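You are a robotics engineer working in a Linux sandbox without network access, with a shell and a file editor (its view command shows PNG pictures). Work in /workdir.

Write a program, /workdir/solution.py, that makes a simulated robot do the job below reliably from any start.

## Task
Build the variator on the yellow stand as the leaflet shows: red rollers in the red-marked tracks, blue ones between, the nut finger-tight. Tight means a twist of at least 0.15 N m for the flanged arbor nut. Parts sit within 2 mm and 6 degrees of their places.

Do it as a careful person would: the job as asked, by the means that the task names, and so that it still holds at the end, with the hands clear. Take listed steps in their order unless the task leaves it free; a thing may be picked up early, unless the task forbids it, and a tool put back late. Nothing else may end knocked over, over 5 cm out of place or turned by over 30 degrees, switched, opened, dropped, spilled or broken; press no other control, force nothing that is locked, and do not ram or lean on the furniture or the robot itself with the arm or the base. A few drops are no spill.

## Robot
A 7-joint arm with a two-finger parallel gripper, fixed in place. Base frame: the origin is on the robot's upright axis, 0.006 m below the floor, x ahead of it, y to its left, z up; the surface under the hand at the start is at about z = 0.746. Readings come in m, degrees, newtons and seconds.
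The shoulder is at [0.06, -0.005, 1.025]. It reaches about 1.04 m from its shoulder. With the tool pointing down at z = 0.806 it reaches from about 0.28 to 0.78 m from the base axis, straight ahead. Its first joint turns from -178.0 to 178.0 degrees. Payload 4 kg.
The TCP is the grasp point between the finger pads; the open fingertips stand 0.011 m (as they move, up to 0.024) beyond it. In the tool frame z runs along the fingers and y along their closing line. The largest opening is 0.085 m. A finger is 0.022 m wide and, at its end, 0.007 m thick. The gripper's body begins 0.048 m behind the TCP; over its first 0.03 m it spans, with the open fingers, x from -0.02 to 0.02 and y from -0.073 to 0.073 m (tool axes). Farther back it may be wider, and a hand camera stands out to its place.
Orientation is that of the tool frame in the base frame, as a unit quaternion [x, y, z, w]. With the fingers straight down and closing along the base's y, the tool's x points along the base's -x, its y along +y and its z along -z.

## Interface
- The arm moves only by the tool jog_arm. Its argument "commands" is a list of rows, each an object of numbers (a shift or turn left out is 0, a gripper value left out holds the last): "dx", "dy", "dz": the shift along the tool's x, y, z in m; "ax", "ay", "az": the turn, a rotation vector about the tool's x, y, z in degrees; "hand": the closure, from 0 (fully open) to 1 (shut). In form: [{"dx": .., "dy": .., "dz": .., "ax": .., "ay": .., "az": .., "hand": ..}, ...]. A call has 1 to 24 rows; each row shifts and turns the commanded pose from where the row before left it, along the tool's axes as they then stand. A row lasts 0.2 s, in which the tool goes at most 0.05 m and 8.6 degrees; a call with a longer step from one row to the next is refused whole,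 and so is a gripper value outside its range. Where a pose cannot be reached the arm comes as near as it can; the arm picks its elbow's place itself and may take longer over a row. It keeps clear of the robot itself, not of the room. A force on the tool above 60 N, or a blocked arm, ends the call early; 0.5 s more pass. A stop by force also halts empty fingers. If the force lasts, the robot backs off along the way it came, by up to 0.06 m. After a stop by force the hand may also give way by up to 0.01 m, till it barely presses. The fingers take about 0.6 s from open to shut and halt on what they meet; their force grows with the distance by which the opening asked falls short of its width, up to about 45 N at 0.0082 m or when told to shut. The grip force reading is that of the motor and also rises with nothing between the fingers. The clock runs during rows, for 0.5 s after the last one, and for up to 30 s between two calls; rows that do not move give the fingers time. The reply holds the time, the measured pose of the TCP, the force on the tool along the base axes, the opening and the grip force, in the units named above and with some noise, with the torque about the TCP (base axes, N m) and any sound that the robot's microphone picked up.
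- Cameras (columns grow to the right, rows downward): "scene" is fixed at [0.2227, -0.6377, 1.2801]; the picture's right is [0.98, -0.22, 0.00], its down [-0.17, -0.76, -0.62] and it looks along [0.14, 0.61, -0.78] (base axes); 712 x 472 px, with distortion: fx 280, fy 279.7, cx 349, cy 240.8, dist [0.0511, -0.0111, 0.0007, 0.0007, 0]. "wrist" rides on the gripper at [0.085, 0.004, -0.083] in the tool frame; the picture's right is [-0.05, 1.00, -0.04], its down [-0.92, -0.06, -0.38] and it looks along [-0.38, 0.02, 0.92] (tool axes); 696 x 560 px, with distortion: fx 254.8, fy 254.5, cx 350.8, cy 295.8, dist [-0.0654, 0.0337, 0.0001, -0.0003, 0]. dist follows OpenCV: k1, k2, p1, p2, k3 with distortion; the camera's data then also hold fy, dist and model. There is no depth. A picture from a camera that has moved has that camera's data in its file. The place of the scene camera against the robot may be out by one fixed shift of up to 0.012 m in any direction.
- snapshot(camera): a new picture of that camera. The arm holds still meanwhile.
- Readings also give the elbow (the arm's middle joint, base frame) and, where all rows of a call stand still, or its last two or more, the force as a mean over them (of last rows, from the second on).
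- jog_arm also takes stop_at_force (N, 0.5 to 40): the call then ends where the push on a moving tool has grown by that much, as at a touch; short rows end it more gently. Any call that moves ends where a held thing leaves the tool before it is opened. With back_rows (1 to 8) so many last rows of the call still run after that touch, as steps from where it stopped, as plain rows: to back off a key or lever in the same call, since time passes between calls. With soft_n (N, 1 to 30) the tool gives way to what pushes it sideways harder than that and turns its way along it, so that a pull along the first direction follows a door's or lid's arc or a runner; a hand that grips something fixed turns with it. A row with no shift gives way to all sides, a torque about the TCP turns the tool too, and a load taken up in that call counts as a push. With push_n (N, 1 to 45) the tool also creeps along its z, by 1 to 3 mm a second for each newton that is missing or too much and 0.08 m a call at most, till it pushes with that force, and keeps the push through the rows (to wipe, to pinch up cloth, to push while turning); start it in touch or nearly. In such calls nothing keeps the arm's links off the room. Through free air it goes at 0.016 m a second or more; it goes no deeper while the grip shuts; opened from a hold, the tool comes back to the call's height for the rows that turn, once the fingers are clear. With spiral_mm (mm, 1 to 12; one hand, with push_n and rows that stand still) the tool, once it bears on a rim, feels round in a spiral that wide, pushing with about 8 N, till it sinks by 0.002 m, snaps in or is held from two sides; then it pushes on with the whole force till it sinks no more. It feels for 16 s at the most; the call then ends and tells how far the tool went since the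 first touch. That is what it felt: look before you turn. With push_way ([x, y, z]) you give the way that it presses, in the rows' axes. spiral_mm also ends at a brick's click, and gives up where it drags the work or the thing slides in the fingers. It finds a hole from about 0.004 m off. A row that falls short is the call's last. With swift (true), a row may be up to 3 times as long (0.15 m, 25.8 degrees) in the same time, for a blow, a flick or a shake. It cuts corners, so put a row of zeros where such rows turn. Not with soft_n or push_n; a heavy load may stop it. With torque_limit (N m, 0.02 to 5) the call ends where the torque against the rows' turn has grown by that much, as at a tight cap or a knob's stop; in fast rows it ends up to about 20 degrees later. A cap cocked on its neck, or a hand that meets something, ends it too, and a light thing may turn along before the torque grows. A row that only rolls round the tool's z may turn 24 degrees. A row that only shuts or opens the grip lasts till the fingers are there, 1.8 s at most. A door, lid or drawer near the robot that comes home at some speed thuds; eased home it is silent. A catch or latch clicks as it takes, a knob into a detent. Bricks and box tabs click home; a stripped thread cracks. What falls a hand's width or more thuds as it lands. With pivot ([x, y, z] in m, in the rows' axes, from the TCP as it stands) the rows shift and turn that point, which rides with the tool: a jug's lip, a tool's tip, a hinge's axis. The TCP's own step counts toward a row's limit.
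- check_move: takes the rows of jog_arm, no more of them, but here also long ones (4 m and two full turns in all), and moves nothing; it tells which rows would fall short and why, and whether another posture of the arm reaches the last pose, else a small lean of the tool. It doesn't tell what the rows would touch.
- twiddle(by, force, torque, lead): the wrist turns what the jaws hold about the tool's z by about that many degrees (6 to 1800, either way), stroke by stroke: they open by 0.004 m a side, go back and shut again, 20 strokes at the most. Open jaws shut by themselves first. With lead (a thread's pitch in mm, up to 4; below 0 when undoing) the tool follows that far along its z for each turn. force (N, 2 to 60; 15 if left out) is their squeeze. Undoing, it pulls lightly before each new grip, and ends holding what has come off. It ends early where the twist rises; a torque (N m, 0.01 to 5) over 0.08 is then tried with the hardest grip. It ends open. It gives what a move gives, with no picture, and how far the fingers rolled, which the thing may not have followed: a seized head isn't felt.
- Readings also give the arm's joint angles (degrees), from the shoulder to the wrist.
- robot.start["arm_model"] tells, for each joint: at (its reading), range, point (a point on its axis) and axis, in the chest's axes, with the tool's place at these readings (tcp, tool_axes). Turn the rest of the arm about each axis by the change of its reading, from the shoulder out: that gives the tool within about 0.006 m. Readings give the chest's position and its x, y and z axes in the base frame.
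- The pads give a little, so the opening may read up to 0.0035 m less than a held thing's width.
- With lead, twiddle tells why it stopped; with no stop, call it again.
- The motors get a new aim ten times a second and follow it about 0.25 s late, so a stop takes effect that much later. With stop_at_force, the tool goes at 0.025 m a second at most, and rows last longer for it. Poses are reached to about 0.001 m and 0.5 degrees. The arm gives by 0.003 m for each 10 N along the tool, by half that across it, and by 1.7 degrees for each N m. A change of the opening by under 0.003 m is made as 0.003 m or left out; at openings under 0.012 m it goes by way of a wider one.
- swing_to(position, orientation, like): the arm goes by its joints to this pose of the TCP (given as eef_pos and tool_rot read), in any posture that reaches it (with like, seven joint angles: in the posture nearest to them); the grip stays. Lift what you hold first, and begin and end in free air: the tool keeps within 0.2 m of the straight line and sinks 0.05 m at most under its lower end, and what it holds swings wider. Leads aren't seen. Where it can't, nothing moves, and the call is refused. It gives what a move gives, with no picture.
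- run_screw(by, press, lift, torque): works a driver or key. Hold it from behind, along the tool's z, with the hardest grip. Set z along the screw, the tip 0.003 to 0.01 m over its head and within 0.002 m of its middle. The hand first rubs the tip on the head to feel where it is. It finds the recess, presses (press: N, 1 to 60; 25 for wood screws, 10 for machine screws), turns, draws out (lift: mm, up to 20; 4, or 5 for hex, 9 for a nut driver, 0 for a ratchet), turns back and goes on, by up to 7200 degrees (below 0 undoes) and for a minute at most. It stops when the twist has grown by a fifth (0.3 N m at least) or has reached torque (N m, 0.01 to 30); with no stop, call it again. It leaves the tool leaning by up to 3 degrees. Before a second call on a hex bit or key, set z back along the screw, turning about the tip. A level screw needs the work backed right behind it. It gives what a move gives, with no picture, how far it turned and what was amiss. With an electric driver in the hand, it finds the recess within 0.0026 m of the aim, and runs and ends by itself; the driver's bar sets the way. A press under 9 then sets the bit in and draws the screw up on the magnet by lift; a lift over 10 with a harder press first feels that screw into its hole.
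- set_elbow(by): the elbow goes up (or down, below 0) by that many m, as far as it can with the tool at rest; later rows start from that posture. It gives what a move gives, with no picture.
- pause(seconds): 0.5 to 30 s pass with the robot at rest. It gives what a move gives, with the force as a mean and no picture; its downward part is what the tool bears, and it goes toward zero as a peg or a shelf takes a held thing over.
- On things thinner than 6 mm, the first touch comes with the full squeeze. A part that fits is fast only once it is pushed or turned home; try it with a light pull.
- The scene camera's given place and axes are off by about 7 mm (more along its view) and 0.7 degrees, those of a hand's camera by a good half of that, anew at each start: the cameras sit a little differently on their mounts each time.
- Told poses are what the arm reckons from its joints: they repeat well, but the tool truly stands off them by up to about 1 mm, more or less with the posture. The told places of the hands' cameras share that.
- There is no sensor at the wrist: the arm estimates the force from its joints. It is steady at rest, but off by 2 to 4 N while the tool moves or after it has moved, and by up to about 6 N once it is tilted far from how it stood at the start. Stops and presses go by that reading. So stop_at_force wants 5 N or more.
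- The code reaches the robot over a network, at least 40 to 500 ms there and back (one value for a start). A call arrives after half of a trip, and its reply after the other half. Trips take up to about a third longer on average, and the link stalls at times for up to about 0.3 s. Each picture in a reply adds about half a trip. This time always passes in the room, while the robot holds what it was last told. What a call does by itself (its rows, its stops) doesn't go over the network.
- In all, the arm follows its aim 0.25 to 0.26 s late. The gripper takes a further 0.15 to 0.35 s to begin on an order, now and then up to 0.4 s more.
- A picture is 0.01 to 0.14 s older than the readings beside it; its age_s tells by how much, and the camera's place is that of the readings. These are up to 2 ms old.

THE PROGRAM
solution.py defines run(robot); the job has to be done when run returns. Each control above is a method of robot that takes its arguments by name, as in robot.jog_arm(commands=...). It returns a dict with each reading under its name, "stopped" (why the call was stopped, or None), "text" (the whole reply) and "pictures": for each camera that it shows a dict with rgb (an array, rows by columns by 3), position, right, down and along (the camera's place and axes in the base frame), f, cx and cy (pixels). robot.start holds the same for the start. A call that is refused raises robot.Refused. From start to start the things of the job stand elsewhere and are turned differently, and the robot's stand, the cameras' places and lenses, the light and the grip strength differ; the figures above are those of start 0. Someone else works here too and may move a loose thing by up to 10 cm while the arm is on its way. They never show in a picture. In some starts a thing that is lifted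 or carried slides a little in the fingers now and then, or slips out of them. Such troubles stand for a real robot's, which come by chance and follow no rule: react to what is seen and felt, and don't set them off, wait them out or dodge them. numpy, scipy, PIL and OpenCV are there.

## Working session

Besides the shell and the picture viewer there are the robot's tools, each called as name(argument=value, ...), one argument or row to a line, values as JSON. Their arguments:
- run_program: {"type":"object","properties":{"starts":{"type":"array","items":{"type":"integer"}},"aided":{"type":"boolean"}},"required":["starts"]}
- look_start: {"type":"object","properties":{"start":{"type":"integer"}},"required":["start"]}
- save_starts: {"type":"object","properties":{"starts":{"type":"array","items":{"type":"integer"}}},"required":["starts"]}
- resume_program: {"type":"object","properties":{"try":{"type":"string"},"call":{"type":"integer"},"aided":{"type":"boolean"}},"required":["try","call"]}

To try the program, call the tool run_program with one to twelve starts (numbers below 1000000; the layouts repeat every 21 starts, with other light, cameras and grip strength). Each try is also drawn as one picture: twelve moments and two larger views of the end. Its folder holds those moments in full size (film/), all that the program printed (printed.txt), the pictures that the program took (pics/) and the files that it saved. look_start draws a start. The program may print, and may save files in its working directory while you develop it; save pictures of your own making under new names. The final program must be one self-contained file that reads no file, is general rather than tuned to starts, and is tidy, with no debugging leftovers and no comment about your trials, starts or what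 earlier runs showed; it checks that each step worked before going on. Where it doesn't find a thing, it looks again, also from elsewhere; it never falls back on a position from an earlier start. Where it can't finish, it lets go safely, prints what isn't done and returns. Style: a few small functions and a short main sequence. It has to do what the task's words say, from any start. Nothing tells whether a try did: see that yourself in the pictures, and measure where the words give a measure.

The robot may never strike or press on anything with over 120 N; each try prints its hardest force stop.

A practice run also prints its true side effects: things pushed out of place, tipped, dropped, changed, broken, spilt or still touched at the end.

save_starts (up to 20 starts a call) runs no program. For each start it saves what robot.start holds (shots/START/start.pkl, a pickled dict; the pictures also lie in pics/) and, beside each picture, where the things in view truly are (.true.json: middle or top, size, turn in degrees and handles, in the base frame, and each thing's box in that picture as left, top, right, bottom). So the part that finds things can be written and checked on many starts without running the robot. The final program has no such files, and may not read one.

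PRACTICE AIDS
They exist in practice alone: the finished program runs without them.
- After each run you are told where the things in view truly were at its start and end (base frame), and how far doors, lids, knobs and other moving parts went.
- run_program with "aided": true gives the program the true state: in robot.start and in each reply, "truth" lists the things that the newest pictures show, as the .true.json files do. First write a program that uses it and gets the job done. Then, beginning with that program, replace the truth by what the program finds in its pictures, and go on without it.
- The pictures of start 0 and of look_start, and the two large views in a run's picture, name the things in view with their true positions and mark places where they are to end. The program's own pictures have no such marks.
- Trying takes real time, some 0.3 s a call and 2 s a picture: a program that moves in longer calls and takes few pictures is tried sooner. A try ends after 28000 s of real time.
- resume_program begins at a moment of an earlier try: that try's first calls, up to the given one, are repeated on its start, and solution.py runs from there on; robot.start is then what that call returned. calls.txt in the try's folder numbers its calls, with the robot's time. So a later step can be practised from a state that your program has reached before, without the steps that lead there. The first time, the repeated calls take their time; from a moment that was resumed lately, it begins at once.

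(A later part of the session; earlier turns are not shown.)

```bash
cd /workdir && wc -l src/*.py && cat src/g_bench.py
```

```text
   90 src/a_geo.py
  146 src/b_shapes.py
  191 src/c_vision.py
  125 src/d_arm.py
  108 src/e_eye.py
  142 src/f_parts.py
  288 src/g_bench.py
  274 src/h_build.py
 1364 total


# ---------------------------------------------------------------- planning

# A way to take a thing; held is that thing with its pose in the tool frame.
Grasp = namedtuple("Grasp", "thing tool held width shallow usual")

# A way to lay a part down: in this rest, into which it falls when let go this far short of it.
Laying = namedtuple("Laying", "cost rest short")
BUILD_IN, VERY_EDGE = Laying(0, None, 0), 7


def bites(hold, flat):
    """The fingers' tilts, each with how far they then stand aside of the hold and reach past it.

    A thin part that lies flat can only be pinched with their corners. In a tight place their
    very edges may serve.
    """
    if flat:
        return [(tilt, 9.1, 2.9) for tilt in (-20, 20)]
    tilts = np.r_[-30:31:5, 45]
    sin, cos = np.abs(np.sin(np.radians(tilts))) + 1e-6, np.cos(np.radians(tilts))
    asides = np.clip(11 - (hold.room - hold.depth * cos) / sin, 0, 6.5)
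    depths = np.minimum(hold.depth, (hold.room - (11 - asides) * sin) / cos)
    return [*zip(tilts, asides, depths), *((tilt, VERY_EDGE, hold.depth) for tilt in (-15, -3, 3, 15))]


def grasps(thing, table):
    """All ways to take the part, with the fingers closing nearly level; a lying tube by either end."""
    part, axis, poses = thing.shape, thing.pose[:3, 2], [thing.pose]
    flat = part.height < 3 and axis[2] > 0.99 and thing.pose[2, 3] < table + 13
    right_way_up = abs(slope(axis) - length(part.kind.rests[0])) < 50
    if len(part.kind.prisms) == 1 and not right_way_up:
        poses.append(thing.pose @ shift(z=part.height) @ turn(180 * X))
    for hold, pose in product(part.kind.holds, poses):
        width, centre = hold.width * part.size, carry(pose, hold.height * part.size * Z)
        lines = part.spins[:, :3, :3] @ hold.axis
        lines = np.unique(np.vstack([lines, -lines]).round(6), axis=0) @ pose[:3, :3].T
        for line in lines[np.abs(lines[:, 2]) < min(np.abs(lines[:, 2]).min() + 0.15, 0.55)]:
            side = unit(np.cross(axis if axis[2] > 0.7 else Z, line))
            straight = shift(*centre)
            straight[:3, :3] = np.c_[side, line, np.cross(side, line)]
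            for tilt, aside, depth in bites(hold, flat):
                tool = straight @ turn(tilt * Y) @ shift(np.sign(tilt) * aside, 0, depth - fingertip(width))
                usual = right_way_up and hold is part.kind.holds[0] and aside != VERY_EDGE
                yield Grasp(thing, tool, Thing(part, inv(tool) @ pose), width, flat, usual)


def layings(kind):
    """The ways to lay such a part down, those that bring it nearest to its usual rest first."""
    return sorted((Laying(50 + abs(length(rest) - length(kind.rests[0])) + short ** 2 / 15, rest, short)
                   for rest in kind.rests if rest is not LEANING for short in (0, -15, 15, -27, 27)),
                  key=lambda laying: laying.cost)


def sits_in(thing, seat):
    """Whether the thing lies in this seat, as nearly as a picture can tell."""
    by = middle(thing) - middle(Thing(thing.shape, seat))
    return length(by[:2]) < 5 and by[2] < 2.2 and thing.pose[:3, 2] @ seat[:3, 2] > 0.98


class Bench:
    """What is known to be on the table, and which moves that leaves room for."""

    def __init__(self, eye):
        self.arm, self.wrist = eye.arm, Shape(WRIST)
        stand, self.views = survey(eye)
        self.foot, self.size = stand.pose[:3, 3], stand.shape.size
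        self.leaflet = find_leaflet(self.views, self.foot, self.arm.outward(self.foot))
        self.parts = [Part(kind, self.size) for kind in KINDS]
        self.built, self.loose, self.bumps, self.blanks = [stand], [], [], []
        self.face = self.red_track = None
        for part in sorted(self.parts, key=lambda part: -part.radius - part.height):
            self.note(self.look_for(part, self.views, self.foot, 560), CREDIBLE)

    def things(self):
        return self.built + self.loose

    def missing(self, part):
        return sum(thing.shape is part for thing in self.things()) < part.kind.count

    def spots(self, centre, radius):
        """Where a part may lie about this place: on the table, a board, a peg or a large thing."""
        table = self.foot[2]
        layers = [around(centre, radius, 2, table + np.array([0, 9, 18]))]
        layers += [around(middle(thing), 60, 2, np.arange(table + 27, outline(thing)[:, 2].max(), 9))
                   for thing in self.built[:1] + self.loose
                   if is_large(thing.shape) and length((middle(thing) - centre)[:2]) < radius + 60]
        spots = np.vstack([layer.reshape(-1, 3) for layer in layers])
        across, behind = (spots @ axis[:3] + axis[3] for axis in inv(self.leaflet)[:2])
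        return spots[(np.abs(behind + 170) < 330) & ((np.abs(across) > 215) | (behind < 0))]

    def plausibility(self, thing):
        """A sighting's score, less if it lies on something known or where a close look showed nothing."""
        score, centre = thing.score, middle(thing)
        for others, axes in ((self.built, 3), (self.loose, 2)):
            for other in others:
                gap = middle(other) - centre
                if length(gap[:axes]) < min(thing.shape.radius, other.shape.radius, 15):
                    return 0
                if length(gap[:2]) < other.shape.radius:
                    score = 0.75 * thing.score
        return score * 0.85 ** sum(length(centre - blank) < 12 for blank in self.blanks)

    def note(self, sightings, least):
        """Take the best of these sightings for the parts that are missing."""
        for thing in sorted(sightings, key=self.plausibility, reverse=True):
            if self.missing(thing.shape) and self.plausibility(thing) > least:
                self.loose.append(thing)

    def look_for(self, part, views, centre, radius, seats=()):
        """Sightings of such parts about this place, other than in these seats; the clear ones are noted."""
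        spots, sightings = self.spots(centre, radius), []
        for rest in part.kind.rests:
            if self.missing(part):
                roughs = candidates(part, views, spots, part.aspects(rest, 20), 30)
                roughs = sorted(roughs, key=self.plausibility, reverse=True)[:4 + 2 * part.kind.count]
                found = [pinpoint(rough, views, [rest]) for rough in roughs]
                sightings += [thing for thing in found if not any(sits_in(thing, seat) for seat in seats)
                              and sum(view.shows(outline(thing), part).mean() for view in views) > 1.2]
                self.note(sightings, CERTAIN)
        return sightings

    def forget(self, thing):
        self.loose = [other for other in self.loose if other is not thing]

    def overhangs(self, thing):
        """Whether the part lies on a board with its middle out over the edge."""
        def ground(centre, radius):
            ring = centre + np.c_[circle(radius, 40), np.zeros(40)]
            return np.median([tone(view.colours(ring))[:, :2] for view in nearest(self.views, centre)], 0)

        foot = np.r_[middle(thing)[:2], outline(thing)[:, 2].min()]
        bare = length(ground(foot, 22) - np.median(ground(self.foot, 110), 0)) < 0.12
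        return foot[2] > self.foot[2] + 5 and 0.46 < bare.mean() < 0.9

    def register(self, views):
        """Bring the poses of the built parts into line with these close views."""
        def moved(by):
            return [Thing(thing.shape, nudged(thing.pose, by)) for thing in self.built]

        def scene(by):
            return [(view, thing) for view in views for thing in moved(by) if is_large(thing.shape)]

        self.built = moved(fit(scene, (1, 1, 1)))

    def follow_spin(self, views):
        """See how far the movable face, with all that is on it, has spun about the arbor."""
        def spun_by(angle, things):
            spin = shift(*self.foot) @ turn(angle * Z) @ shift(*-self.foot)
            return [Thing(thing.shape, spin @ thing.pose) for thing in things]

        upper = self.built[self.face:]
        marks = [thing for thing in upper if thing.shape.kind.name in ("ramp plate", "slide guide")] or upper[:1]
        angle = max(range(-15, 16), key=lambda by: sum(likeness(mark, views) for mark in spun_by(by, marks)))
        face, *others = spun_by(angle, upper)
        self.built[self.face:] = refined(face, views, (1, 1, 0.5, 0.01, 0.01, 0.5)), *others

    def add(self, thing, views):
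        """Count the part as built in. The movable face shows which tracks are marked red."""
        def redness(angle):
            marks = carry(thing.pose, [self.size * carry(turn((angle + third) * Z), [38, 0, 12])
                                       for third in (0, 120, 240)])
            return sum(tone(view.colours(marks))[:, 0].sum() for view in views)

        if thing.shape.kind.prisms is MOVABLE:
            self.face, self.red_track = len(self.built), max((30, 90), key=redness)
        self.built.append(thing)

    def confirm(self, part, seats, views, least=FAINT):
        """Whether the views show such a part in one of these seats; if so, it counts as built in."""
        angles = range(0, part.kind.period if part.kind.name in ("movable face", "nut") else 1, 5)
        for seat in seats:
            home = best_spin(Thing(part, seat), views, angles, (2, 2, 0.3, 0.1, 0.1, 3))
            spots = around(seat[:3, 3], 4, 1, seat[2, 3] + np.arange(12))
            free = leaning(*candidates(part, views, spots, [attitude(home.pose)]), views)
            if home.score > least and (sits_in(free, seat) or free.score < home.score + 0.1):
                self.add(home, views)
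                return True
            self.note([free], CREDIBLE)
        return False

    def seats(self, part, held=False):
        """The vacant poses for the part in the variator; a held roller keeps the fingers off the hub."""
        kind, size = part.kind, self.size
        if kind.count == 1 and kind.prisms is not RAMP:
            pose = self.built[0].pose @ shift(z=kind.seat * size)
            if kind.prisms is MOVABLE:
                pose[:2, 3] = middle(self.built[-1])[:2]
            return [pose]
        face = self.built[self.face]
        pose = face.pose @ shift(z=(kind.seat - face.shape.kind.seat) * size)
        if kind.prisms is RAMP:
            return [pose]
        if kind.prisms is GUIDE:
            ways = [shift(45.4 * size)]
        else:
            track = turn((self.red_track + (0 if kind.name == "red roller" else 60)) * Z)
            ways = [track @ shift((26.3 + 2.5 * held) * size) @ turn(side * X) @ shift(z=-7 * size) for side in (90, -90)]
        seats = [Thing(part, pose @ turn(third * Z) @ way) for third in (0, 120, 240) for way in ways]
        taken = [middle(thing) for thing in self.built if thing.shape is part]
        return [seat.pose for seat in seats if all(length(middle(seat) - place) > 20 for place in taken)]

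    def clearings(self, part):
        """Plain, empty places beside the stand, the best first."""
        def clutter(spot):
            patch = around(spot, part.radius + 14, 2, [spot[2] + 5])
            edges = [length(sample(v.slant, v.pixels(patch))).mean() for v in nearest(self.views, spot)]
            return np.mean(edges) + sum(length(middle(thing) - spot) < thing.shape.radius + part.radius + 35
                                        for thing in self.loose)

        spots = self.foot + np.c_[circle(110 + part.radius, 24), np.zeros(24)]
        return sorted(spots[np.abs(length((spots - self.arm.shoulder)[:, :2]) - 510) < 170], key=clutter)[:3]

    def is_free(self, tool, opening, things):
        """Whether the hand can be there, clear of the table, the leaflet and these things."""
        sheet = carry(self.leaflet @ turn(60 * X), lattice(range(-228, 229, 6), range(24, 310, 6), [4]))
        points = np.vstack([sheet.reshape(-1, 3), *map(outline, things)])
        return all(carry(tool, shape.points)[:, 2].min() > self.foot[2] + clearance
                   and not shape.contains(carry(inv(tool), points)).any()
                   for shape, clearance in ((hand(round(opening)), -9), (self.wrist, 12)))

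    def ways(self, goals, held, slant, rise, things):
        """Tool poses that put the held part in one of these poses from this height, the best first."""
        tools = (np.array(goals)[:, None] @ held.shape.spins @ inv(held.pose)).reshape(-1, 4, 4)
        tools = tools[(slope(-tools[:, :3, 2]) < slant) & (np.abs(tools[:, 2, 1]) < 0.12)]
        return (tool for tool in sorted(tools, key=self.arm.effort)
                if self.arm.reaches(tool) and self.arm.reaches(nudged(tool, rise * Z))
                and self.is_free(tool, 40, things))

    def headroom(self, part):
        """How far over its seat the part is clear of the arbor."""
        return self.built[0].shape.height - part.kind.seat * self.size + (18 if part.kind.prisms is ROLLER else 12)

    def way_to_seat(self, held):
        part = held.shape
        return next(self.ways(self.seats(part, True), held, part.kind.slant, self.headroom(part), []), None)

    def ways_to_table(self, held, laying, spots):
        """Tool poses that lay the held part down in this way, each with the part as it then lies."""
        fallen = Thing(held.shape, nudged(held.pose, about=laying.short * Y))
        for spot, pose in product(spots, held.shape.aspects(laying.rest, 45)):
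            for tool in islice(self.ways([shift(*spot + 4 * Z) @ pose], fallen, 52, 30, self.things()), 1):
                yield tool, Thing(held.shape, tool @ fallen.pose)

    def way_to_table(self, held):
        """Of the best ways to lay the held part down, that which suits the next grasp."""
        def cost(way):
            return self.arm.effort(way[0]) + next(self.plans([way[1]]), [np.inf])[0]

        spots = self.clearings(held.shape)
        ways = (list(self.ways_to_table(held, laying, spots)) for laying in layings(held.shape.kind))
        return min(next(filter(None, ways), []), key=cost, default=None)

    def can_take(self, grasp, neighbours):
        """Whether the hand can come to the part and close on it, clear of these other things."""
        others = [thing for thing in neighbours if thing is not grasp.thing]
        return (self.arm.reaches(grasp.tool) and self.arm.reaches(nudged(grasp.tool, 30 * Z))
                and self.is_free(grasp.tool, grasp.width + 4, [grasp.thing])
                and all(self.is_free(grasp.tool, grasp.width + play, others) for play in (7, -2)))

    def serves(self, grasp, laying, spots):
        """Whether a part so taken can be built in, or laid down in this way."""
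        if laying is BUILD_IN:
            return grasp.usual and self.way_to_seat(grasp.held) is not None
        return any(self.ways_to_table(grasp.held, laying, spots))

    def plans(self, things, like=None):
        """Costs and grasps, the best first, to build in one of these like parts or else to lay it down better."""
        def cost(grasp):
            change = 0 if like is None else length(difference(grasp.tool, like.tool)[1])
            bumps = carry(inv(grasp.tool), np.reshape(self.bumps, (-1, 3)))
            return self.arm.effort(grasp.tool) + change / 10 + 15 * hand(round(grasp.width + 7)).contains(bumps).sum()

        part, spots = things[0].shape, self.clearings(things[0].shape)
        options = [grasp for thing in things for grasp in grasps(thing, self.foot[2])]
        aims = [BUILD_IN, *layings(part.kind)]
        costs = np.add.outer([cost(grasp) for grasp in options], [aim.cost for aim in aims])
        for neighbours, risk in ((self.things(), 0), ([], 500)):
            can_take = lru_cache(None)(lambda number: self.can_take(options[number], neighbours))
            for number, aim in zip(*np.unravel_index(costs.argsort(None), costs.shape)):
                if can_take(number) and self.serves(options[number], aims[aim], spots):
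                    yield costs[number, aim] + risk, options[number]

    def choose_grasp(self, things, like=None):
        for _, grasp in self.plans(things, like):
            return grasp
        raise NoWay("there is no way to take it")
```

```bash
cd /workdir && cat src/h_build.py
```

```text
# ---------------------------------------------------------------- handling

PECKS = [(0, 0), (0, 0), *circle(0.8, 2), *circle(1.7, 2), *spun(circle(0.9, 4), 45),
         *circle(2.7, 2), *spun(circle(1.8, 4), 45)]


class Fitter:
    """Moves the parts. held is the part in the hand, with its pose in the tool frame."""

    def __init__(self, arm):
        self.arm, self.eye = arm, Eye(arm)
        self.bench = Bench(self.eye)
        self.held = self.origin = None

    def aloft(self, pose):
        """The pose, at a height where the hand clears all that is on the table."""
        lowest = min(pose[2, 3], outline(Thing(self.bench.wrist, pose))[:, 2].min() + 20)
        return self.arm.drawn_in(nudged(pose, (self.bench.foot[2] + 200 - lowest) * Z))

    def rise(self):
        above = self.aloft(self.arm.aim)
        if above[2, 3] > self.arm.pose[2, 3] + 5:
            self.arm.move(above)

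    def fly_over(self, pose):
        self.rise()
        self.arm.travel(self.aloft(pose))

    def stepped_back(self, tool, rise, back=60, aside=0):
        """A pose above the tool's from which the camera looks more nearly straight down on its work."""
        pose = self.arm.drawn_in(nudged(tool, carry(turn(heading(tool[:, 0]) * Z), [-back, aside, rise])))
        return pose if self.bench.is_free(pose, 60, self.bench.things()) else self.arm.drawn_in(nudged(tool, (rise + 30) * Z))

    def look(self):
        held = [Thing(self.held.shape, self.arm.pose @ self.held.pose)] if self.arm.load else []
        return self.eye.look(self.bench.built + held)

    def look_round(self, target, distance=320):
        """Views of the target from three sides."""
        self.rise()
        self.arm.grip(85)
        views = [self.eye.look_at(target + np.r_[aside, 0], distance) for aside in circle(70, 3)]
        for view in views:
            view.blockers += self.bench.built
        return views

    def seek(self, part):
        """Find a part again: under the hand first, then by the stand, all over the table and in its seat."""
        bench, seats = self.bench, self.bench.seats(part)
        centre = np.r_[self.arm.pose[:2, 3], bench.foot[2]]
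        sightings = bench.look_for(part, self.look_round(centre), centre, 180, seats)
        if bench.missing(part):
            close = self.look_round(bench.foot + 80 * Z, 220)
            sightings += bench.look_for(part, close, bench.foot, 180, seats)
            if bench.missing(part):
                bench.views = close + self.eye.tour(bench.foot)
                sightings += bench.look_for(part, bench.views, bench.foot, 620, seats)
            if bench.missing(part) and not bench.confirm(part, seats, close, CREDIBLE):
                bench.note(sightings, CREDIBLE)

    def inspect(self, grasp):
        """Bring the open fingers close over a part, and see from two sides how it lies."""
        arm, thing = self.arm, grasp.thing
        viewpoint = self.stepped_back(grasp.tool, 55, aside=45)
        self.fly_over(viewpoint)
        arm.grip(grasp.width + 7)
        arm.move(viewpoint)
        views = [self.look()]
        seen = pinpoint(thing, views, thing.shape.kind.rests)
        if seen.score > CREDIBLE:
            arm.move(arm.drawn_in(nudged(grasp.tool, 45 * Z)))
            arm.feel(nudged(grasp.tool, 22 * Z), speed=25)
            views.append(self.look())
            seen = pinpoint(thing, views, thing.shape.kind.rests)
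        if seen.score < (CREDIBLE + CERTAIN) / 2 or likeness(seen, views[-1:]) < FAINT:
            self.bench.blanks.append(middle(thing))
            raise Trouble("it is not where it was seen")
        return seen

    def approach(self, things):
        """Go to one of these parts; gives a grasp that suits the way it lies."""
        bench, first = self.bench, things[0]
        try:
            grasp = bench.choose_grasp(things)
            bench.forget(grasp.thing)
        except NoWay:
            bench.forget(first)
            bench.blanks.append(middle(first))
            grasp = bench.choose_grasp([pinpoint(first, self.look_round(middle(first)), first.shape.kind.rests)])
        for _ in range(3):
            planned, grasp = grasp, bench.choose_grasp([self.inspect(grasp)], grasp)
            if length(difference(grasp.tool, planned.tool)[1]) < 25 and grasp.width == planned.width:
                return grasp
        return grasp._replace(tool=nudged(grasp.tool, middle(self.inspect(grasp)) - middle(grasp.thing)))

    def pick(self, grasp):
        """Take the part and lift it."""
        arm, bench = self.arm, self.bench
        arm.move(nudged(grasp.tool, 18 * Z))
        short = arm.feel(grasp.tool, speed=14)
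        if short > 3:
            tips = lattice([-8, 0, 8], np.array([-1, 1]) * (arm.opening / 2 + 3), [fingertip(arm.opening)])
            bench.bumps.append(carry(arm.pose, tips).reshape(-1, 3))
        if short > 6.5:
            bench.loose.append(grasp.thing)
            raise Trouble("something is in the way of the fingers")
        arm.grip(grasp.width - (4 if grasp.shallow or short > 5 else 10))
        if abs(arm.opening - grasp.width) > 2.5:
            arm.grip(max(arm.opening, grasp.width) + 7)
            raise Trouble("the fingers missed it")
        arm.load, self.held, self.origin = arm.opening, grasp.held, (grasp.tool, grasp.thing)
        self.held.pose[:3, 3] -= carry(inv(grasp.tool), arm.pose[:3, 3]) * [1, 0, 1]
        bench.bumps.clear()
        arm.move(nudged(arm.aim, 30 * Z), speed=60)

    def check_hold(self, view):
        """See how the part sits in the fingers, as it may have slid. Only a large one shows its distance."""
        part, pose, line = self.held.shape, view.tool @ self.held.pose, view.tool[:3, 1]
        steady = refined(Thing(part, pose), [view], (1, 0.3, 0.3, 0.5, 2, 1), view.tool)
        ray, span = unit(pose[:3, 3] - view.pose[:3, 3]), np.arange(-9, 9.1, 0.5)
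        spots = pose[:3, 3] + lattice(span, span if is_large(part) else [0]) @ [np.cross(ray, line), ray]
        attitudes = [turn(tilt * line) @ attitude(pose) @ turn(spin * Z)
                     for tilt in range(-21, 22, 3) for spin in range(-6, 7, 2)]
        slid = refined(*candidates(part, [view], spots, attitudes), [view], (1, 0.5, 1, 1, 5, 2), view.tool)
        moved = slid.score > steady.score + 0.1 or length(difference(steady.pose, pose)[0]) > 1.3
        self.held = Thing(part, inv(view.tool) @ (slid if moved else steady).pose)

    def line_up(self):
        """Bring the held part over its seat; gives the tool's pose for that seat."""
        arm, bench, part = self.arm, self.bench, self.held.shape
        tool = bench.way_to_seat(self.held)
        if tool is None or abs(arm.load - part.kind.holds[0].width * part.size) > 2.5:
            raise Trouble("it cannot be built in as it is held")
        hover = nudged(tool, bench.headroom(part) * Z)
        self.fly_over(self.stepped_back(hover, 40))
        views = [self.look()]
        arm.move(hover, speed=80)
        views.append(self.look())
        bench.register(views)
        if bench.face:
            bench.follow_spin(views)
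        if part.kind.count == 1:
            self.check_hold(views[1])
        tools = (np.array(bench.seats(part, True))[:, None] @ part.spins @ inv(self.held.pose)).reshape(-1, 4, 4)
        tool = min(tools, key=lambda option: sum(map(length, difference(option, tool))))
        if slope(-tool[:3, 2]) > 1.5 * part.kind.slant:
            raise Trouble("it has turned in the fingers")
        return tool

    def insert(self, tool):
        """Lower the held part into its fit, trying close by where it catches."""
        arm, part = self.arm, self.held.shape
        goal = nudged(tool, part.kind.proud * part.size * Z)
        goal[2, 3] = max(goal[2, 3], outline(self.bench.built[0])[:, 2].max() - PALM + 3)
        short = arm.pose[2, 3] - goal[2, 3] - 4
        for aside in PECKS:
            aim = nudged(goal, goal[:3, :2] @ aside * [1, 1, 0])
            arm.move(nudged(aim, (short + 4) * Z), speed=30)
            short = arm.feel(nudged(aim, -2 * Z)) - 2
            if short < 2.5:
                return
        arm.move(nudged(tool, self.bench.headroom(part) * Z), speed=40)
        raise Trouble("it does not go in")

    def release(self, part):
        """Let go of the seated part, and draw back; gives views of it."""
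        arm = self.arm
        if arm.load:
            arm.grip(arm.load + 4)
        arm.move(nudged(arm.aim, 25 * Z), speed=60)
        views = [self.look()]
        arm.move(arm.drawn_in(nudged(arm.aim, max(self.bench.headroom(part) - 25, 0) * Z)))
        for viewpoint in [self.stepped_back(arm.aim, 10, *way) for way in ((45, 35), (100, -35))]:
            arm.move(viewpoint)
            views.append(self.look())
        return views

    def lay_down(self):
        """Set the held part down beside the stand, on its usual face if the hand can turn that far."""
        arm, bench = self.arm, self.bench
        tool, laid = bench.way_to_table(self.held) or self.origin
        self.fly_over(tool)
        arm.move(arm.drawn_in(nudged(tool, 55 * Z)))
        arm.feel(nudged(tool, 9 * Z), speed=25)
        if arm.feel(nudged(tool, -7 * Z)) > 25:
            raise Trouble("it does not come down to the table")
        bench.loose.append(laid)
        arm.grip(arm.load + 7)
        arm.move(nudged(arm.aim, 30 * Z), speed=60)

    def secure(self):
        """Move any roller that might roll off its board's edge to a safe place."""
        for thing in list(self.bench.loose):
            if thing.shape.kind.prisms is ROLLER and self.bench.overhangs(thing) and not self.arm.load:
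                with suppress(Trouble):
                    self.pick(self.approach([thing]))
                    self.lay_down()

    def attempt(self, part):
        """One try at building in a part of this kind, from wherever the last one left off."""
        if self.arm.load:
            self.lay_down()
        if self.bench.missing(part):
            self.seek(part)
        things = [thing for thing in self.bench.loose if thing.shape is part]
        if things:
            self.pick(self.approach(things))
            self.insert(self.line_up())
            if not self.bench.confirm(part, self.bench.seats(part), self.release(part)):
                raise Trouble("it does not lie in its seat")

    def install(self, part):
        """Build in all parts of this kind, taking them anew or looking for them as need be."""
        reason = "it is not to be found"
        for _ in range(8 + 2 * part.kind.count):
            try:
                self.attempt(part)
            except Trouble as trouble:
                reason = trouble
            if sum(thing.shape is part for thing in self.bench.built) == part.kind.count:
                return
        raise Trouble(f"{part.kind.name}: {reason}")

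    def run_down(self, nut):
        """Twiddle the nut, following it down its thread; tells whether the twist rose well above finger-tight."""
        arm, size = self.arm, float(self.bench.size)
        width, out = nut.shape.kind.holds[0].width * size, heading(arm.outward(middle(nut)))
        grip = nut.pose[:3, 3] + (fingertip(width) + 4.5) * Z
        self.fly_over(shift(*grip) @ downward(out + wrapped(heading(nut.pose[:, 0]) - out, 60)))
        for share in (0, 0.35, 0.7, 0.7, 0.8, 0.9):
            arm.grip(width + 11)
            arm.feel(shift(*grip - share * THREAD * size * Z) @ downward(heading(arm.pose[:, 0])), speed=20)
            stopped = arm.call("twiddle", by=1800, force=15, torque=0.4, lead=PITCH * size)
            if share > 0.5 and "rose to the torque" in (stopped or ""):
                return True
        arm.grip(width + 11)
        return False

    def tighten(self):
        """Tighten the nut, and see that it has come down on the washer."""
        nut = self.bench.built.pop()
        seat = nudged(self.bench.seats(nut.shape)[0], -THREAD * self.bench.size * Z)
        for _ in range(3):
            with suppress(Trouble):
                if self.run_down(nut) and self.bench.confirm(nut.shape, [seat], self.release(nut.shape)):
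                    return
        raise Trouble("the nut does not become tight")

    def withdraw(self):
        """Put down whatever is still held, and lift the hand clear."""
        if self.arm.load:
            with suppress(Trouble):
                self.lay_down()
        with suppress(Trouble):
            self.rise()


def run(robot):
    steps = [kind.name for kind in KINDS] + ["tightening"]
    try:
        fitter = Fitter(Arm(robot))
        try:
            fitter.secure()
            for part in fitter.bench.parts:
                fitter.install(part)
                steps.pop(0)
            fitter.tighten()
        finally:
            fitter.withdraw()
        print("The variator is built and its nut is tight.")
    except Trouble as trouble:
        print(f"Stopped ({trouble}). Not done: {', '.join(steps)}.")
```

```bash
cd /workdir && cat src/a_geo.py src/b_shapes.py src/d_arm.py
```

```text
"""Builds the scooter variator on its stand, guided by the wrist camera and by touch.

Lengths are in mm and angles in degrees; a pose is a 4 x 4 matrix in the base frame.
"""
from collections import namedtuple
from contextlib import suppress
from functools import lru_cache
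from itertools import islice, product

import cv2
import numpy as np
from numpy.linalg import inv
from scipy.spatial.transform import Rotation

X, Y, Z = np.eye(3)


class Trouble(Exception):
    """A step did not work."""


class NoWay(Trouble):
    """The arm cannot make a move."""


# ---------------------------------------------------------------- geometry

def shift(x=0.0, y=0.0, z=0.0):
    pose = np.eye(4)
    pose[:3, 3] = x, y, z
    return pose


def turn(vector):
    pose = np.eye(4)
    pose[:3, :3] = cv2.Rodrigues(np.radians(np.asarray(vector, float)))[0]
    return pose


def nudged(pose, by=(0, 0, 0), about=(0, 0, 0)):
    """The pose shifted, and turned about its own origin, along the base axes."""
    result = turn(about) @ pose
    result[:3, 3] = pose[:3, 3] + by
    return result


def attitude(pose):
    return nudged(pose, -pose[:3, 3])


def carry(pose, points):
    return np.asarray(points, float) @ pose[:3, :3].T + pose[:3, 3]


def difference(goal, pose):
    """The shift and the turn, along the base axes, that lead from pose to goal."""
    rotation = Rotation.from_matrix(goal[:3, :3] @ pose[:3, :3].T)
    return goal[:3, 3] - pose[:3, 3], rotation.as_rotvec(degrees=True)


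def length(vector):
    return np.linalg.norm(vector, axis=-1)


def unit(vector):
    return vector / np.maximum(length(vector), 1e-9)[..., None]


def heading(vector):
    return np.degrees(np.arctan2(vector[1], vector[0]))


def wrapped(angle, period=360):
    return (angle + period / 2) % period - period / 2


def slope(axis):
    """The angle between this axis and the upright."""
    return np.degrees(np.arccos(np.clip(axis[..., 2], -1, 1)))


def lattice(*axes):
    return np.stack(np.meshgrid(*axes, indexing="ij"), -1).astype(float)


def around(centre, radius, step, heights):
    """A grid of points about a place, at each of these heights."""
    span = np.arange(-(radius // step), radius // step + 1) * step
    return lattice(centre[0] + span, centre[1] + span, heights)


# ---------------------------------------------------------------- shapes

Prism = namedtuple("Prism", "outline low high bore", defaults=[0])
Thing = namedtuple("Thing", "shape pose score", defaults=[0.0])


def circle(radius, corners=40):
    angles = np.arange(corners) * 2 * np.pi / corners
    return radius * np.c_[np.cos(angles), np.sin(angles)]


def box(x0, x1, y0, y1):
    return np.array([[x0, y0], [x1, y0], [x1, y1], [x0, y1]], float)


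def spun(outline, angle):
    return outline @ turn(angle * Z)[:2, :2].T


def prism_edges(outline, low, high, spacing):
    """Points on a prism's edges: place, direction, and the normals of the two faces there."""
    corners = np.c_[outline, np.zeros(len(outline))]
    sides = np.roll(corners, -1, 0) - corners
    normals = np.cross(unit(sides), Z)

    def spread(extent):
        count = max(1, round(extent / spacing))
        return (np.arange(count) + 0.5) / count

    for corner, side, normal, before in zip(corners, sides, normals, np.roll(normals, 1, 0)):
        for share in spread(length(side)):
            yield corner + share * side + high * Z, unit(side), normal, Z
            yield corner + share * side + low * Z, unit(side), normal, -Z
        for share in spread(high - low) if high - low > spacing else ():
            yield corner + (low + share * (high - low)) * Z, Z, normal, before


class Shape:
    """A solid made of upright prisms, with its origin in the middle of its foot.

    clarity is the share of its edges that stand out in a picture.
    """

    def __init__(self, prisms, size=1.0, clarity=0.8):
        self.size, self.clarity = size, clarity
        prisms = [Prism(*(size * np.asarray(value) for value in p)) for p in prisms]
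        corners = np.array([(*xy, z) for p in prisms for xy in p.outline for z in p[1:3]])
        self.low, self.high = corners.min(0), corners.max(0)
        self.radius, self.height = length(corners[:, :2]).max(), self.high[2]
        self.cell = 0.4 if self.radius < 20 else 1.0
        self.origin = self.low - 2 * self.cell
        self.solid = np.zeros(((self.high - self.origin) / self.cell + 3).astype(int), bool)
        edges = []
        for prism in prisms:
            outlines = [prism.outline] + ([circle(prism.bore)[::-1]] if prism.bore else [])
            for outline in outlines:
                edges += prism_edges(outline, prism.low, prism.high, 4 * self.cell)
            self.fill(outlines, prism.low, prism.high)
        self.points, self.directions, self.left, self.right = self.without_seams(np.array(edges)).swapaxes(0, 1)
        self.sharp = (self.left * self.right).sum(1) < 0.8
        inside = np.random.default_rng(0).choice(np.flatnonzero(self.solid == self.solid.max()), 40)
        self.body = np.transpose(np.unravel_index(inside, self.solid.shape)) * self.cell + self.origin

    def fill(self, outlines, low, high):
        layer = np.zeros(self.solid.shape[:2], np.uint8)
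        cells = [(o - self.origin[:2])[:, ::-1] / self.cell for o in outlines]
        cv2.fillPoly(layer, [c.round().astype(np.int32) for c in cells], 1)
        core = cv2.erode(layer, np.ones((3, 3), np.uint8)) > 0
        first, last = np.round((np.array([low, high]) - self.origin[2]) / self.cell).astype(int)
        self.solid[:, :, first + 1:max(last, first + 2)] |= core[:, :, None]

    def without_seams(self, edges):
        """The edges other than those where one prism stands flush on another."""
        points, _, left, right = edges.swapaxes(0, 1)
        within, without = (self.contains(points + 2.5 * self.cell * (right + way * left)) for way in (-1, 1))
        return edges[without | ~within | (right[:, 2] == 0)]

    def resembles(self, rgb, distance):
        """How well each colour, seen from this distance, suits the shape, from 0 to 1."""
        return np.ones(rgb.shape[:-1])

    def facing(self, eye):
        """For each edge point, whether the face on its left, and that on its right, is turned to the eye."""
        return [((eye - self.points) * normals).sum(1) > 0 for normals in (self.left, self.right)]

    def telling(self, edges, pose, eye):
        """The sets of these edges by which the shape may be recognised, the likeliest first."""
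        return [edges]

    def contains(self, points):
        cells = np.round((points - self.origin) / self.cell).astype(int)
        cells = np.clip(cells, 0, np.array(self.solid.shape) - 1)
        return self.solid[cells[..., 0], cells[..., 1], cells[..., 2]]

    def hides(self, points, eye):
        """Whether the solid stands between each point and the eye."""
        rays = unit(eye - points) + 1e-9
        walls = (np.array([self.low, self.high])[:, None] - points) / rays
        enter, leave = np.maximum(walls.min(0).max(1), 0), walls.max(0).min(1)
        hidden = enter < leave
        steps = np.linspace(enter[hidden], leave[hidden], 60)[..., None]
        hidden[hidden] = self.contains(points[hidden] + steps * rays[hidden]).any(0)
        return hidden


def fingertip(opening):
    """How far the fingertips stand beyond the TCP at this opening."""
    return np.sqrt(57.5 ** 2 - (opening / 2 - 5.6) ** 2) - 32.8


@lru_cache
def hand(opening):
    """The room that the gripper takes up, in the tool frame."""
    tip, inner = fingertip(opening), opening / 2
    finger = [(box(-13, 13, inner - 1.5, inner + 9), tip - 39, tip + 1.5),
              (box(-10, 10, inner + 2, inner + 17), tip - 36, tip - 8),
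              (box(-22, 22, min(inner - 2, 14), inner + 34), tip - 66, tip - 36)]
    return Shape([Prism(spun(outline, angle), low, high)
                  for outline, low, high in finger for angle in (0, 180)]
                 + [Prism(box(-22, 22, -75, 75), -90, 2 - PALM)])


PALM = 48
WRIST = [Prism(circle(45), -150, -78), Prism(circle(68), -230, -150), Prism(box(40, 112, -42, 42), -170, -62)]
STAND = [Prism(box(-70, 70, -65, 65), 0, 12), Prism(circle(16), 12, 29.5),
         Prism(circle(6.5), 30, 106.5), Prism(circle(5.85), 106.5, 121.5)]
FINNED = [Prism(circle(56, 80), 7.5, 9.7), Prism(circle(15), 20.5, 29, 6.8)]
SHIM = [Prism(circle(16), 0, 1.2, 7.6)]
BOSS = [Prism(circle(12), 0, 39, 7.5)]
MOVABLE = [Prism(circle(17.5), 8, 36.3, 13.6), Prism(circle(13.6), 0, 36.3, 12.3),
           Prism(circle(56, 60), 11.4, 13.4, 15.5), Prism(circle(51.3, 60), 13.4, 24, 48.3),
           *(Prism(spun(box(43, 51, -2.4, 2.4), angle), 14, 39.2) for angle in (0, 120, 240)),
           *(Prism(spun(box(17, 47, y, y + 2.2), angle), 11, 20.3)
             for angle in range(30, 360, 60) for y in (-9.8, 7.6))]
ROLLER = [Prism(circle(8.8), 0, 14, 5.5)]
NOTCHED = np.vstack([box(39.3, 51.6, -6.4, 6.4)[[1, 0, 3, 2]], circle(52, 72)[2:23]])
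RAMP = [Prism(np.vstack([spun(NOTCHED, angle) for angle in (0, 120, 240)]), 0, 2.8),
        Prism(circle(21), 2.8, 12.8, 7.4)]
GUIDE = [Prism(np.array([[-5.7, -w], [5.7, -w], [5.7, -2.8], [-2.6, -2.8],
                         [-2.6, 2.8], [5.7, 2.8], [5.7, w], [-5.7, w]]), low, high)
         for w, low, high in ((6, 0, 4), (8, 4, 14))]
COLLAR = [Prism(circle(13), 0, 12, 7.5)]
WASHER = [Prism(circle(14), 0, 2, 6.6)]
NUT = [Prism(circle(12.2), 0, 1.8, 6.1), Prism(circle(10.9, 6), 1.8, 12.8, 6.1)]


# ---------------------------------------------------------------- the arm

def downward(yaw):
    """The tool pointing down, with its camera on the side of this heading."""
    return turn(yaw * Z) @ turn(180 * X)


class Arm:
    """The robot's controls in poses and mm.

    aim is the commanded pose, pose the measured one, and load the width of what is held.
    """

    def __init__(self, robot):
        self.robot, self.load = robot, 0
        model = robot.start["arm_model"]
        base, shoulder, _, elbow, _, wrist, _ = np.multiply(model["point"], 1000)
        self.shoulder = np.multiply(robot.start["chest position"], 1000) + [*base[:2], shoulder[2]]
        self.links = length(np.diff([shoulder, elbow, wrist, np.multiply(model["tcp"], 1000)], axis=0))
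        self.read(robot.start)

    def read(self, reply):
        self.pose = self.aim = shift(*np.multiply(reply["eef_pos"], 1000))
        self.pose[:3, :3] = Rotation.from_quat(reply["tool_rot"]).as_matrix()
        self.opening = reply["opening"] * 1000

    def call(self, control, **arguments):
        """Use a control; tells why it stopped early, if it did."""
        try:
            reply = getattr(self.robot, control)(**arguments)
        except self.robot.Refused as refusal:
            raise NoWay(f"the robot refused a move ({refusal})") from refusal
        self.read(reply)
        if self.opening < self.load - 3:
            self.load = 0
            raise Trouble("it slipped out of the fingers")
        return reply["stopped"]

    def outward(self, point):
        return unit((point - self.shoulder) * [1, 1, 0])

    def posture(self, pose):
        """The joint angles for this pose with the elbow up, or None if it is out of reach."""
        upper, fore, last = self.links
        wrist = carry(pose, -last * Z) - self.shoulder
        bend = (wrist @ wrist - upper ** 2 - fore ** 2) / (2 * upper * fore)
        if not -0.8 < bend < 0.96:
            return None
        elbow = np.arccos(bend)
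        lift = (np.arctan2(length(wrist[:2]), wrist[2])
                - np.arctan2(fore * np.sin(elbow), upper + fore * bend))
        lift, elbow = np.degrees([lift, elbow])
        forearm = turn(heading(wrist) * Z) @ turn((lift + elbow) * Y)
        roll, pitch, spin = Rotation.from_matrix((forearm.T @ pose)[:3, :3]).as_euler("ZYZ", True)
        return [heading(wrist), lift, 0, elbow, -roll, pitch, wrapped(180 - spin)]

    def reaches(self, pose):
        joints = self.posture(pose)
        return joints is not None and joints[5] < 112 and abs(joints[6]) < 165

    def drawn_in(self, pose):
        """The pose, brought as much nearer to the robot as its reach requires."""
        options = (nudged(pose, -way * self.outward(pose[:3, 3])) for way in range(0, 200, 5))
        return next(filter(self.posture, options), pose)

    def effort(self, pose):
        """How far the tool is from pointing down, with its camera turned away from the robot."""
        twist = wrapped(heading(pose[:3, 0]) - heading(pose[:3, 3] - self.shoulder))
        return slope(-pose[:3, 2]) + abs(twist) / 20

    def swing(self, goal):
        """Go through free air by the joints."""
        joints = self.posture(goal)
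        if joints is None:
            raise NoWay("a place is out of reach")
        if self.call("swing_to", position=(goal[:3, 3] / 1000).tolist(),
                     orientation=Rotation.from_matrix(goal[:3, :3]).as_quat().tolist(),
                     like=np.clip(joints, -170, 170).tolist()):
            raise Trouble("the arm was stopped on its way")

    def travel(self, goal):
        """Swing there or, where the robot finds no way, go past a plain posture, if need be in straight lines."""
        with suppress(NoWay):
            return self.swing(goal)
        out = self.outward((self.pose[:3, 3] + goal[:3, 3]) / 2)
        x, y, _ = self.shoulder + 480 * out
        for stop in (shift(x, y, max(self.pose[2, 3], goal[2, 3])) @ downward(heading(out)), goal):
            try:
                self.swing(stop)
            except NoWay:
                self.move(stop)

    def jog(self, goal, speed, **options):
        """Go in a straight line; tells why the arm stopped, if it did."""
        by, about = difference(goal, self.aim)
        count = int(max(length(by) / (0.2 * speed), length(about) / 8)) + 1
        rows = []
        for share in np.arange(count) / count:
            step = np.array([by / 1000, about]) @ nudged(self.aim, about=share * about)[:3, :3] / count
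            rows.append(dict(zip(("dx", "dy", "dz", "ax", "ay", "az"), step.ravel().tolist())))
        for first in range(0, count, 24):
            stopped = self.call("jog_arm", commands=rows[first:first + 24], **options)
            if stopped:
                return stopped
        self.aim = goal

    def move(self, goal, speed=150):
        """Go in a straight line through free air, where the measured pose corrects the aim."""
        if self.jog(goal, speed):
            raise Trouble("the arm was stopped on its way")
        by, about = difference(self.pose, goal)
        share = 0.3 if length(by) < 1.5 and length(about) < 1 else 1
        self.aim = nudged(goal, share * by, share * about)

    def feel(self, goal, speed=10):
        """Go gently until something is touched; tells how far above the goal that was."""
        self.jog(goal, speed, stop_at_force=7)
        return self.pose[2, 3] - goal[2, 3]

    def grip(self, opening):
        """Drive the fingers to this opening, or against what lies between them."""
        aim, self.load = self.aim, 0
        self.call("jog_arm", commands=[{"hand": float(np.clip(1 - opening / 85, 0, 1))}])
        self.aim = aim
```

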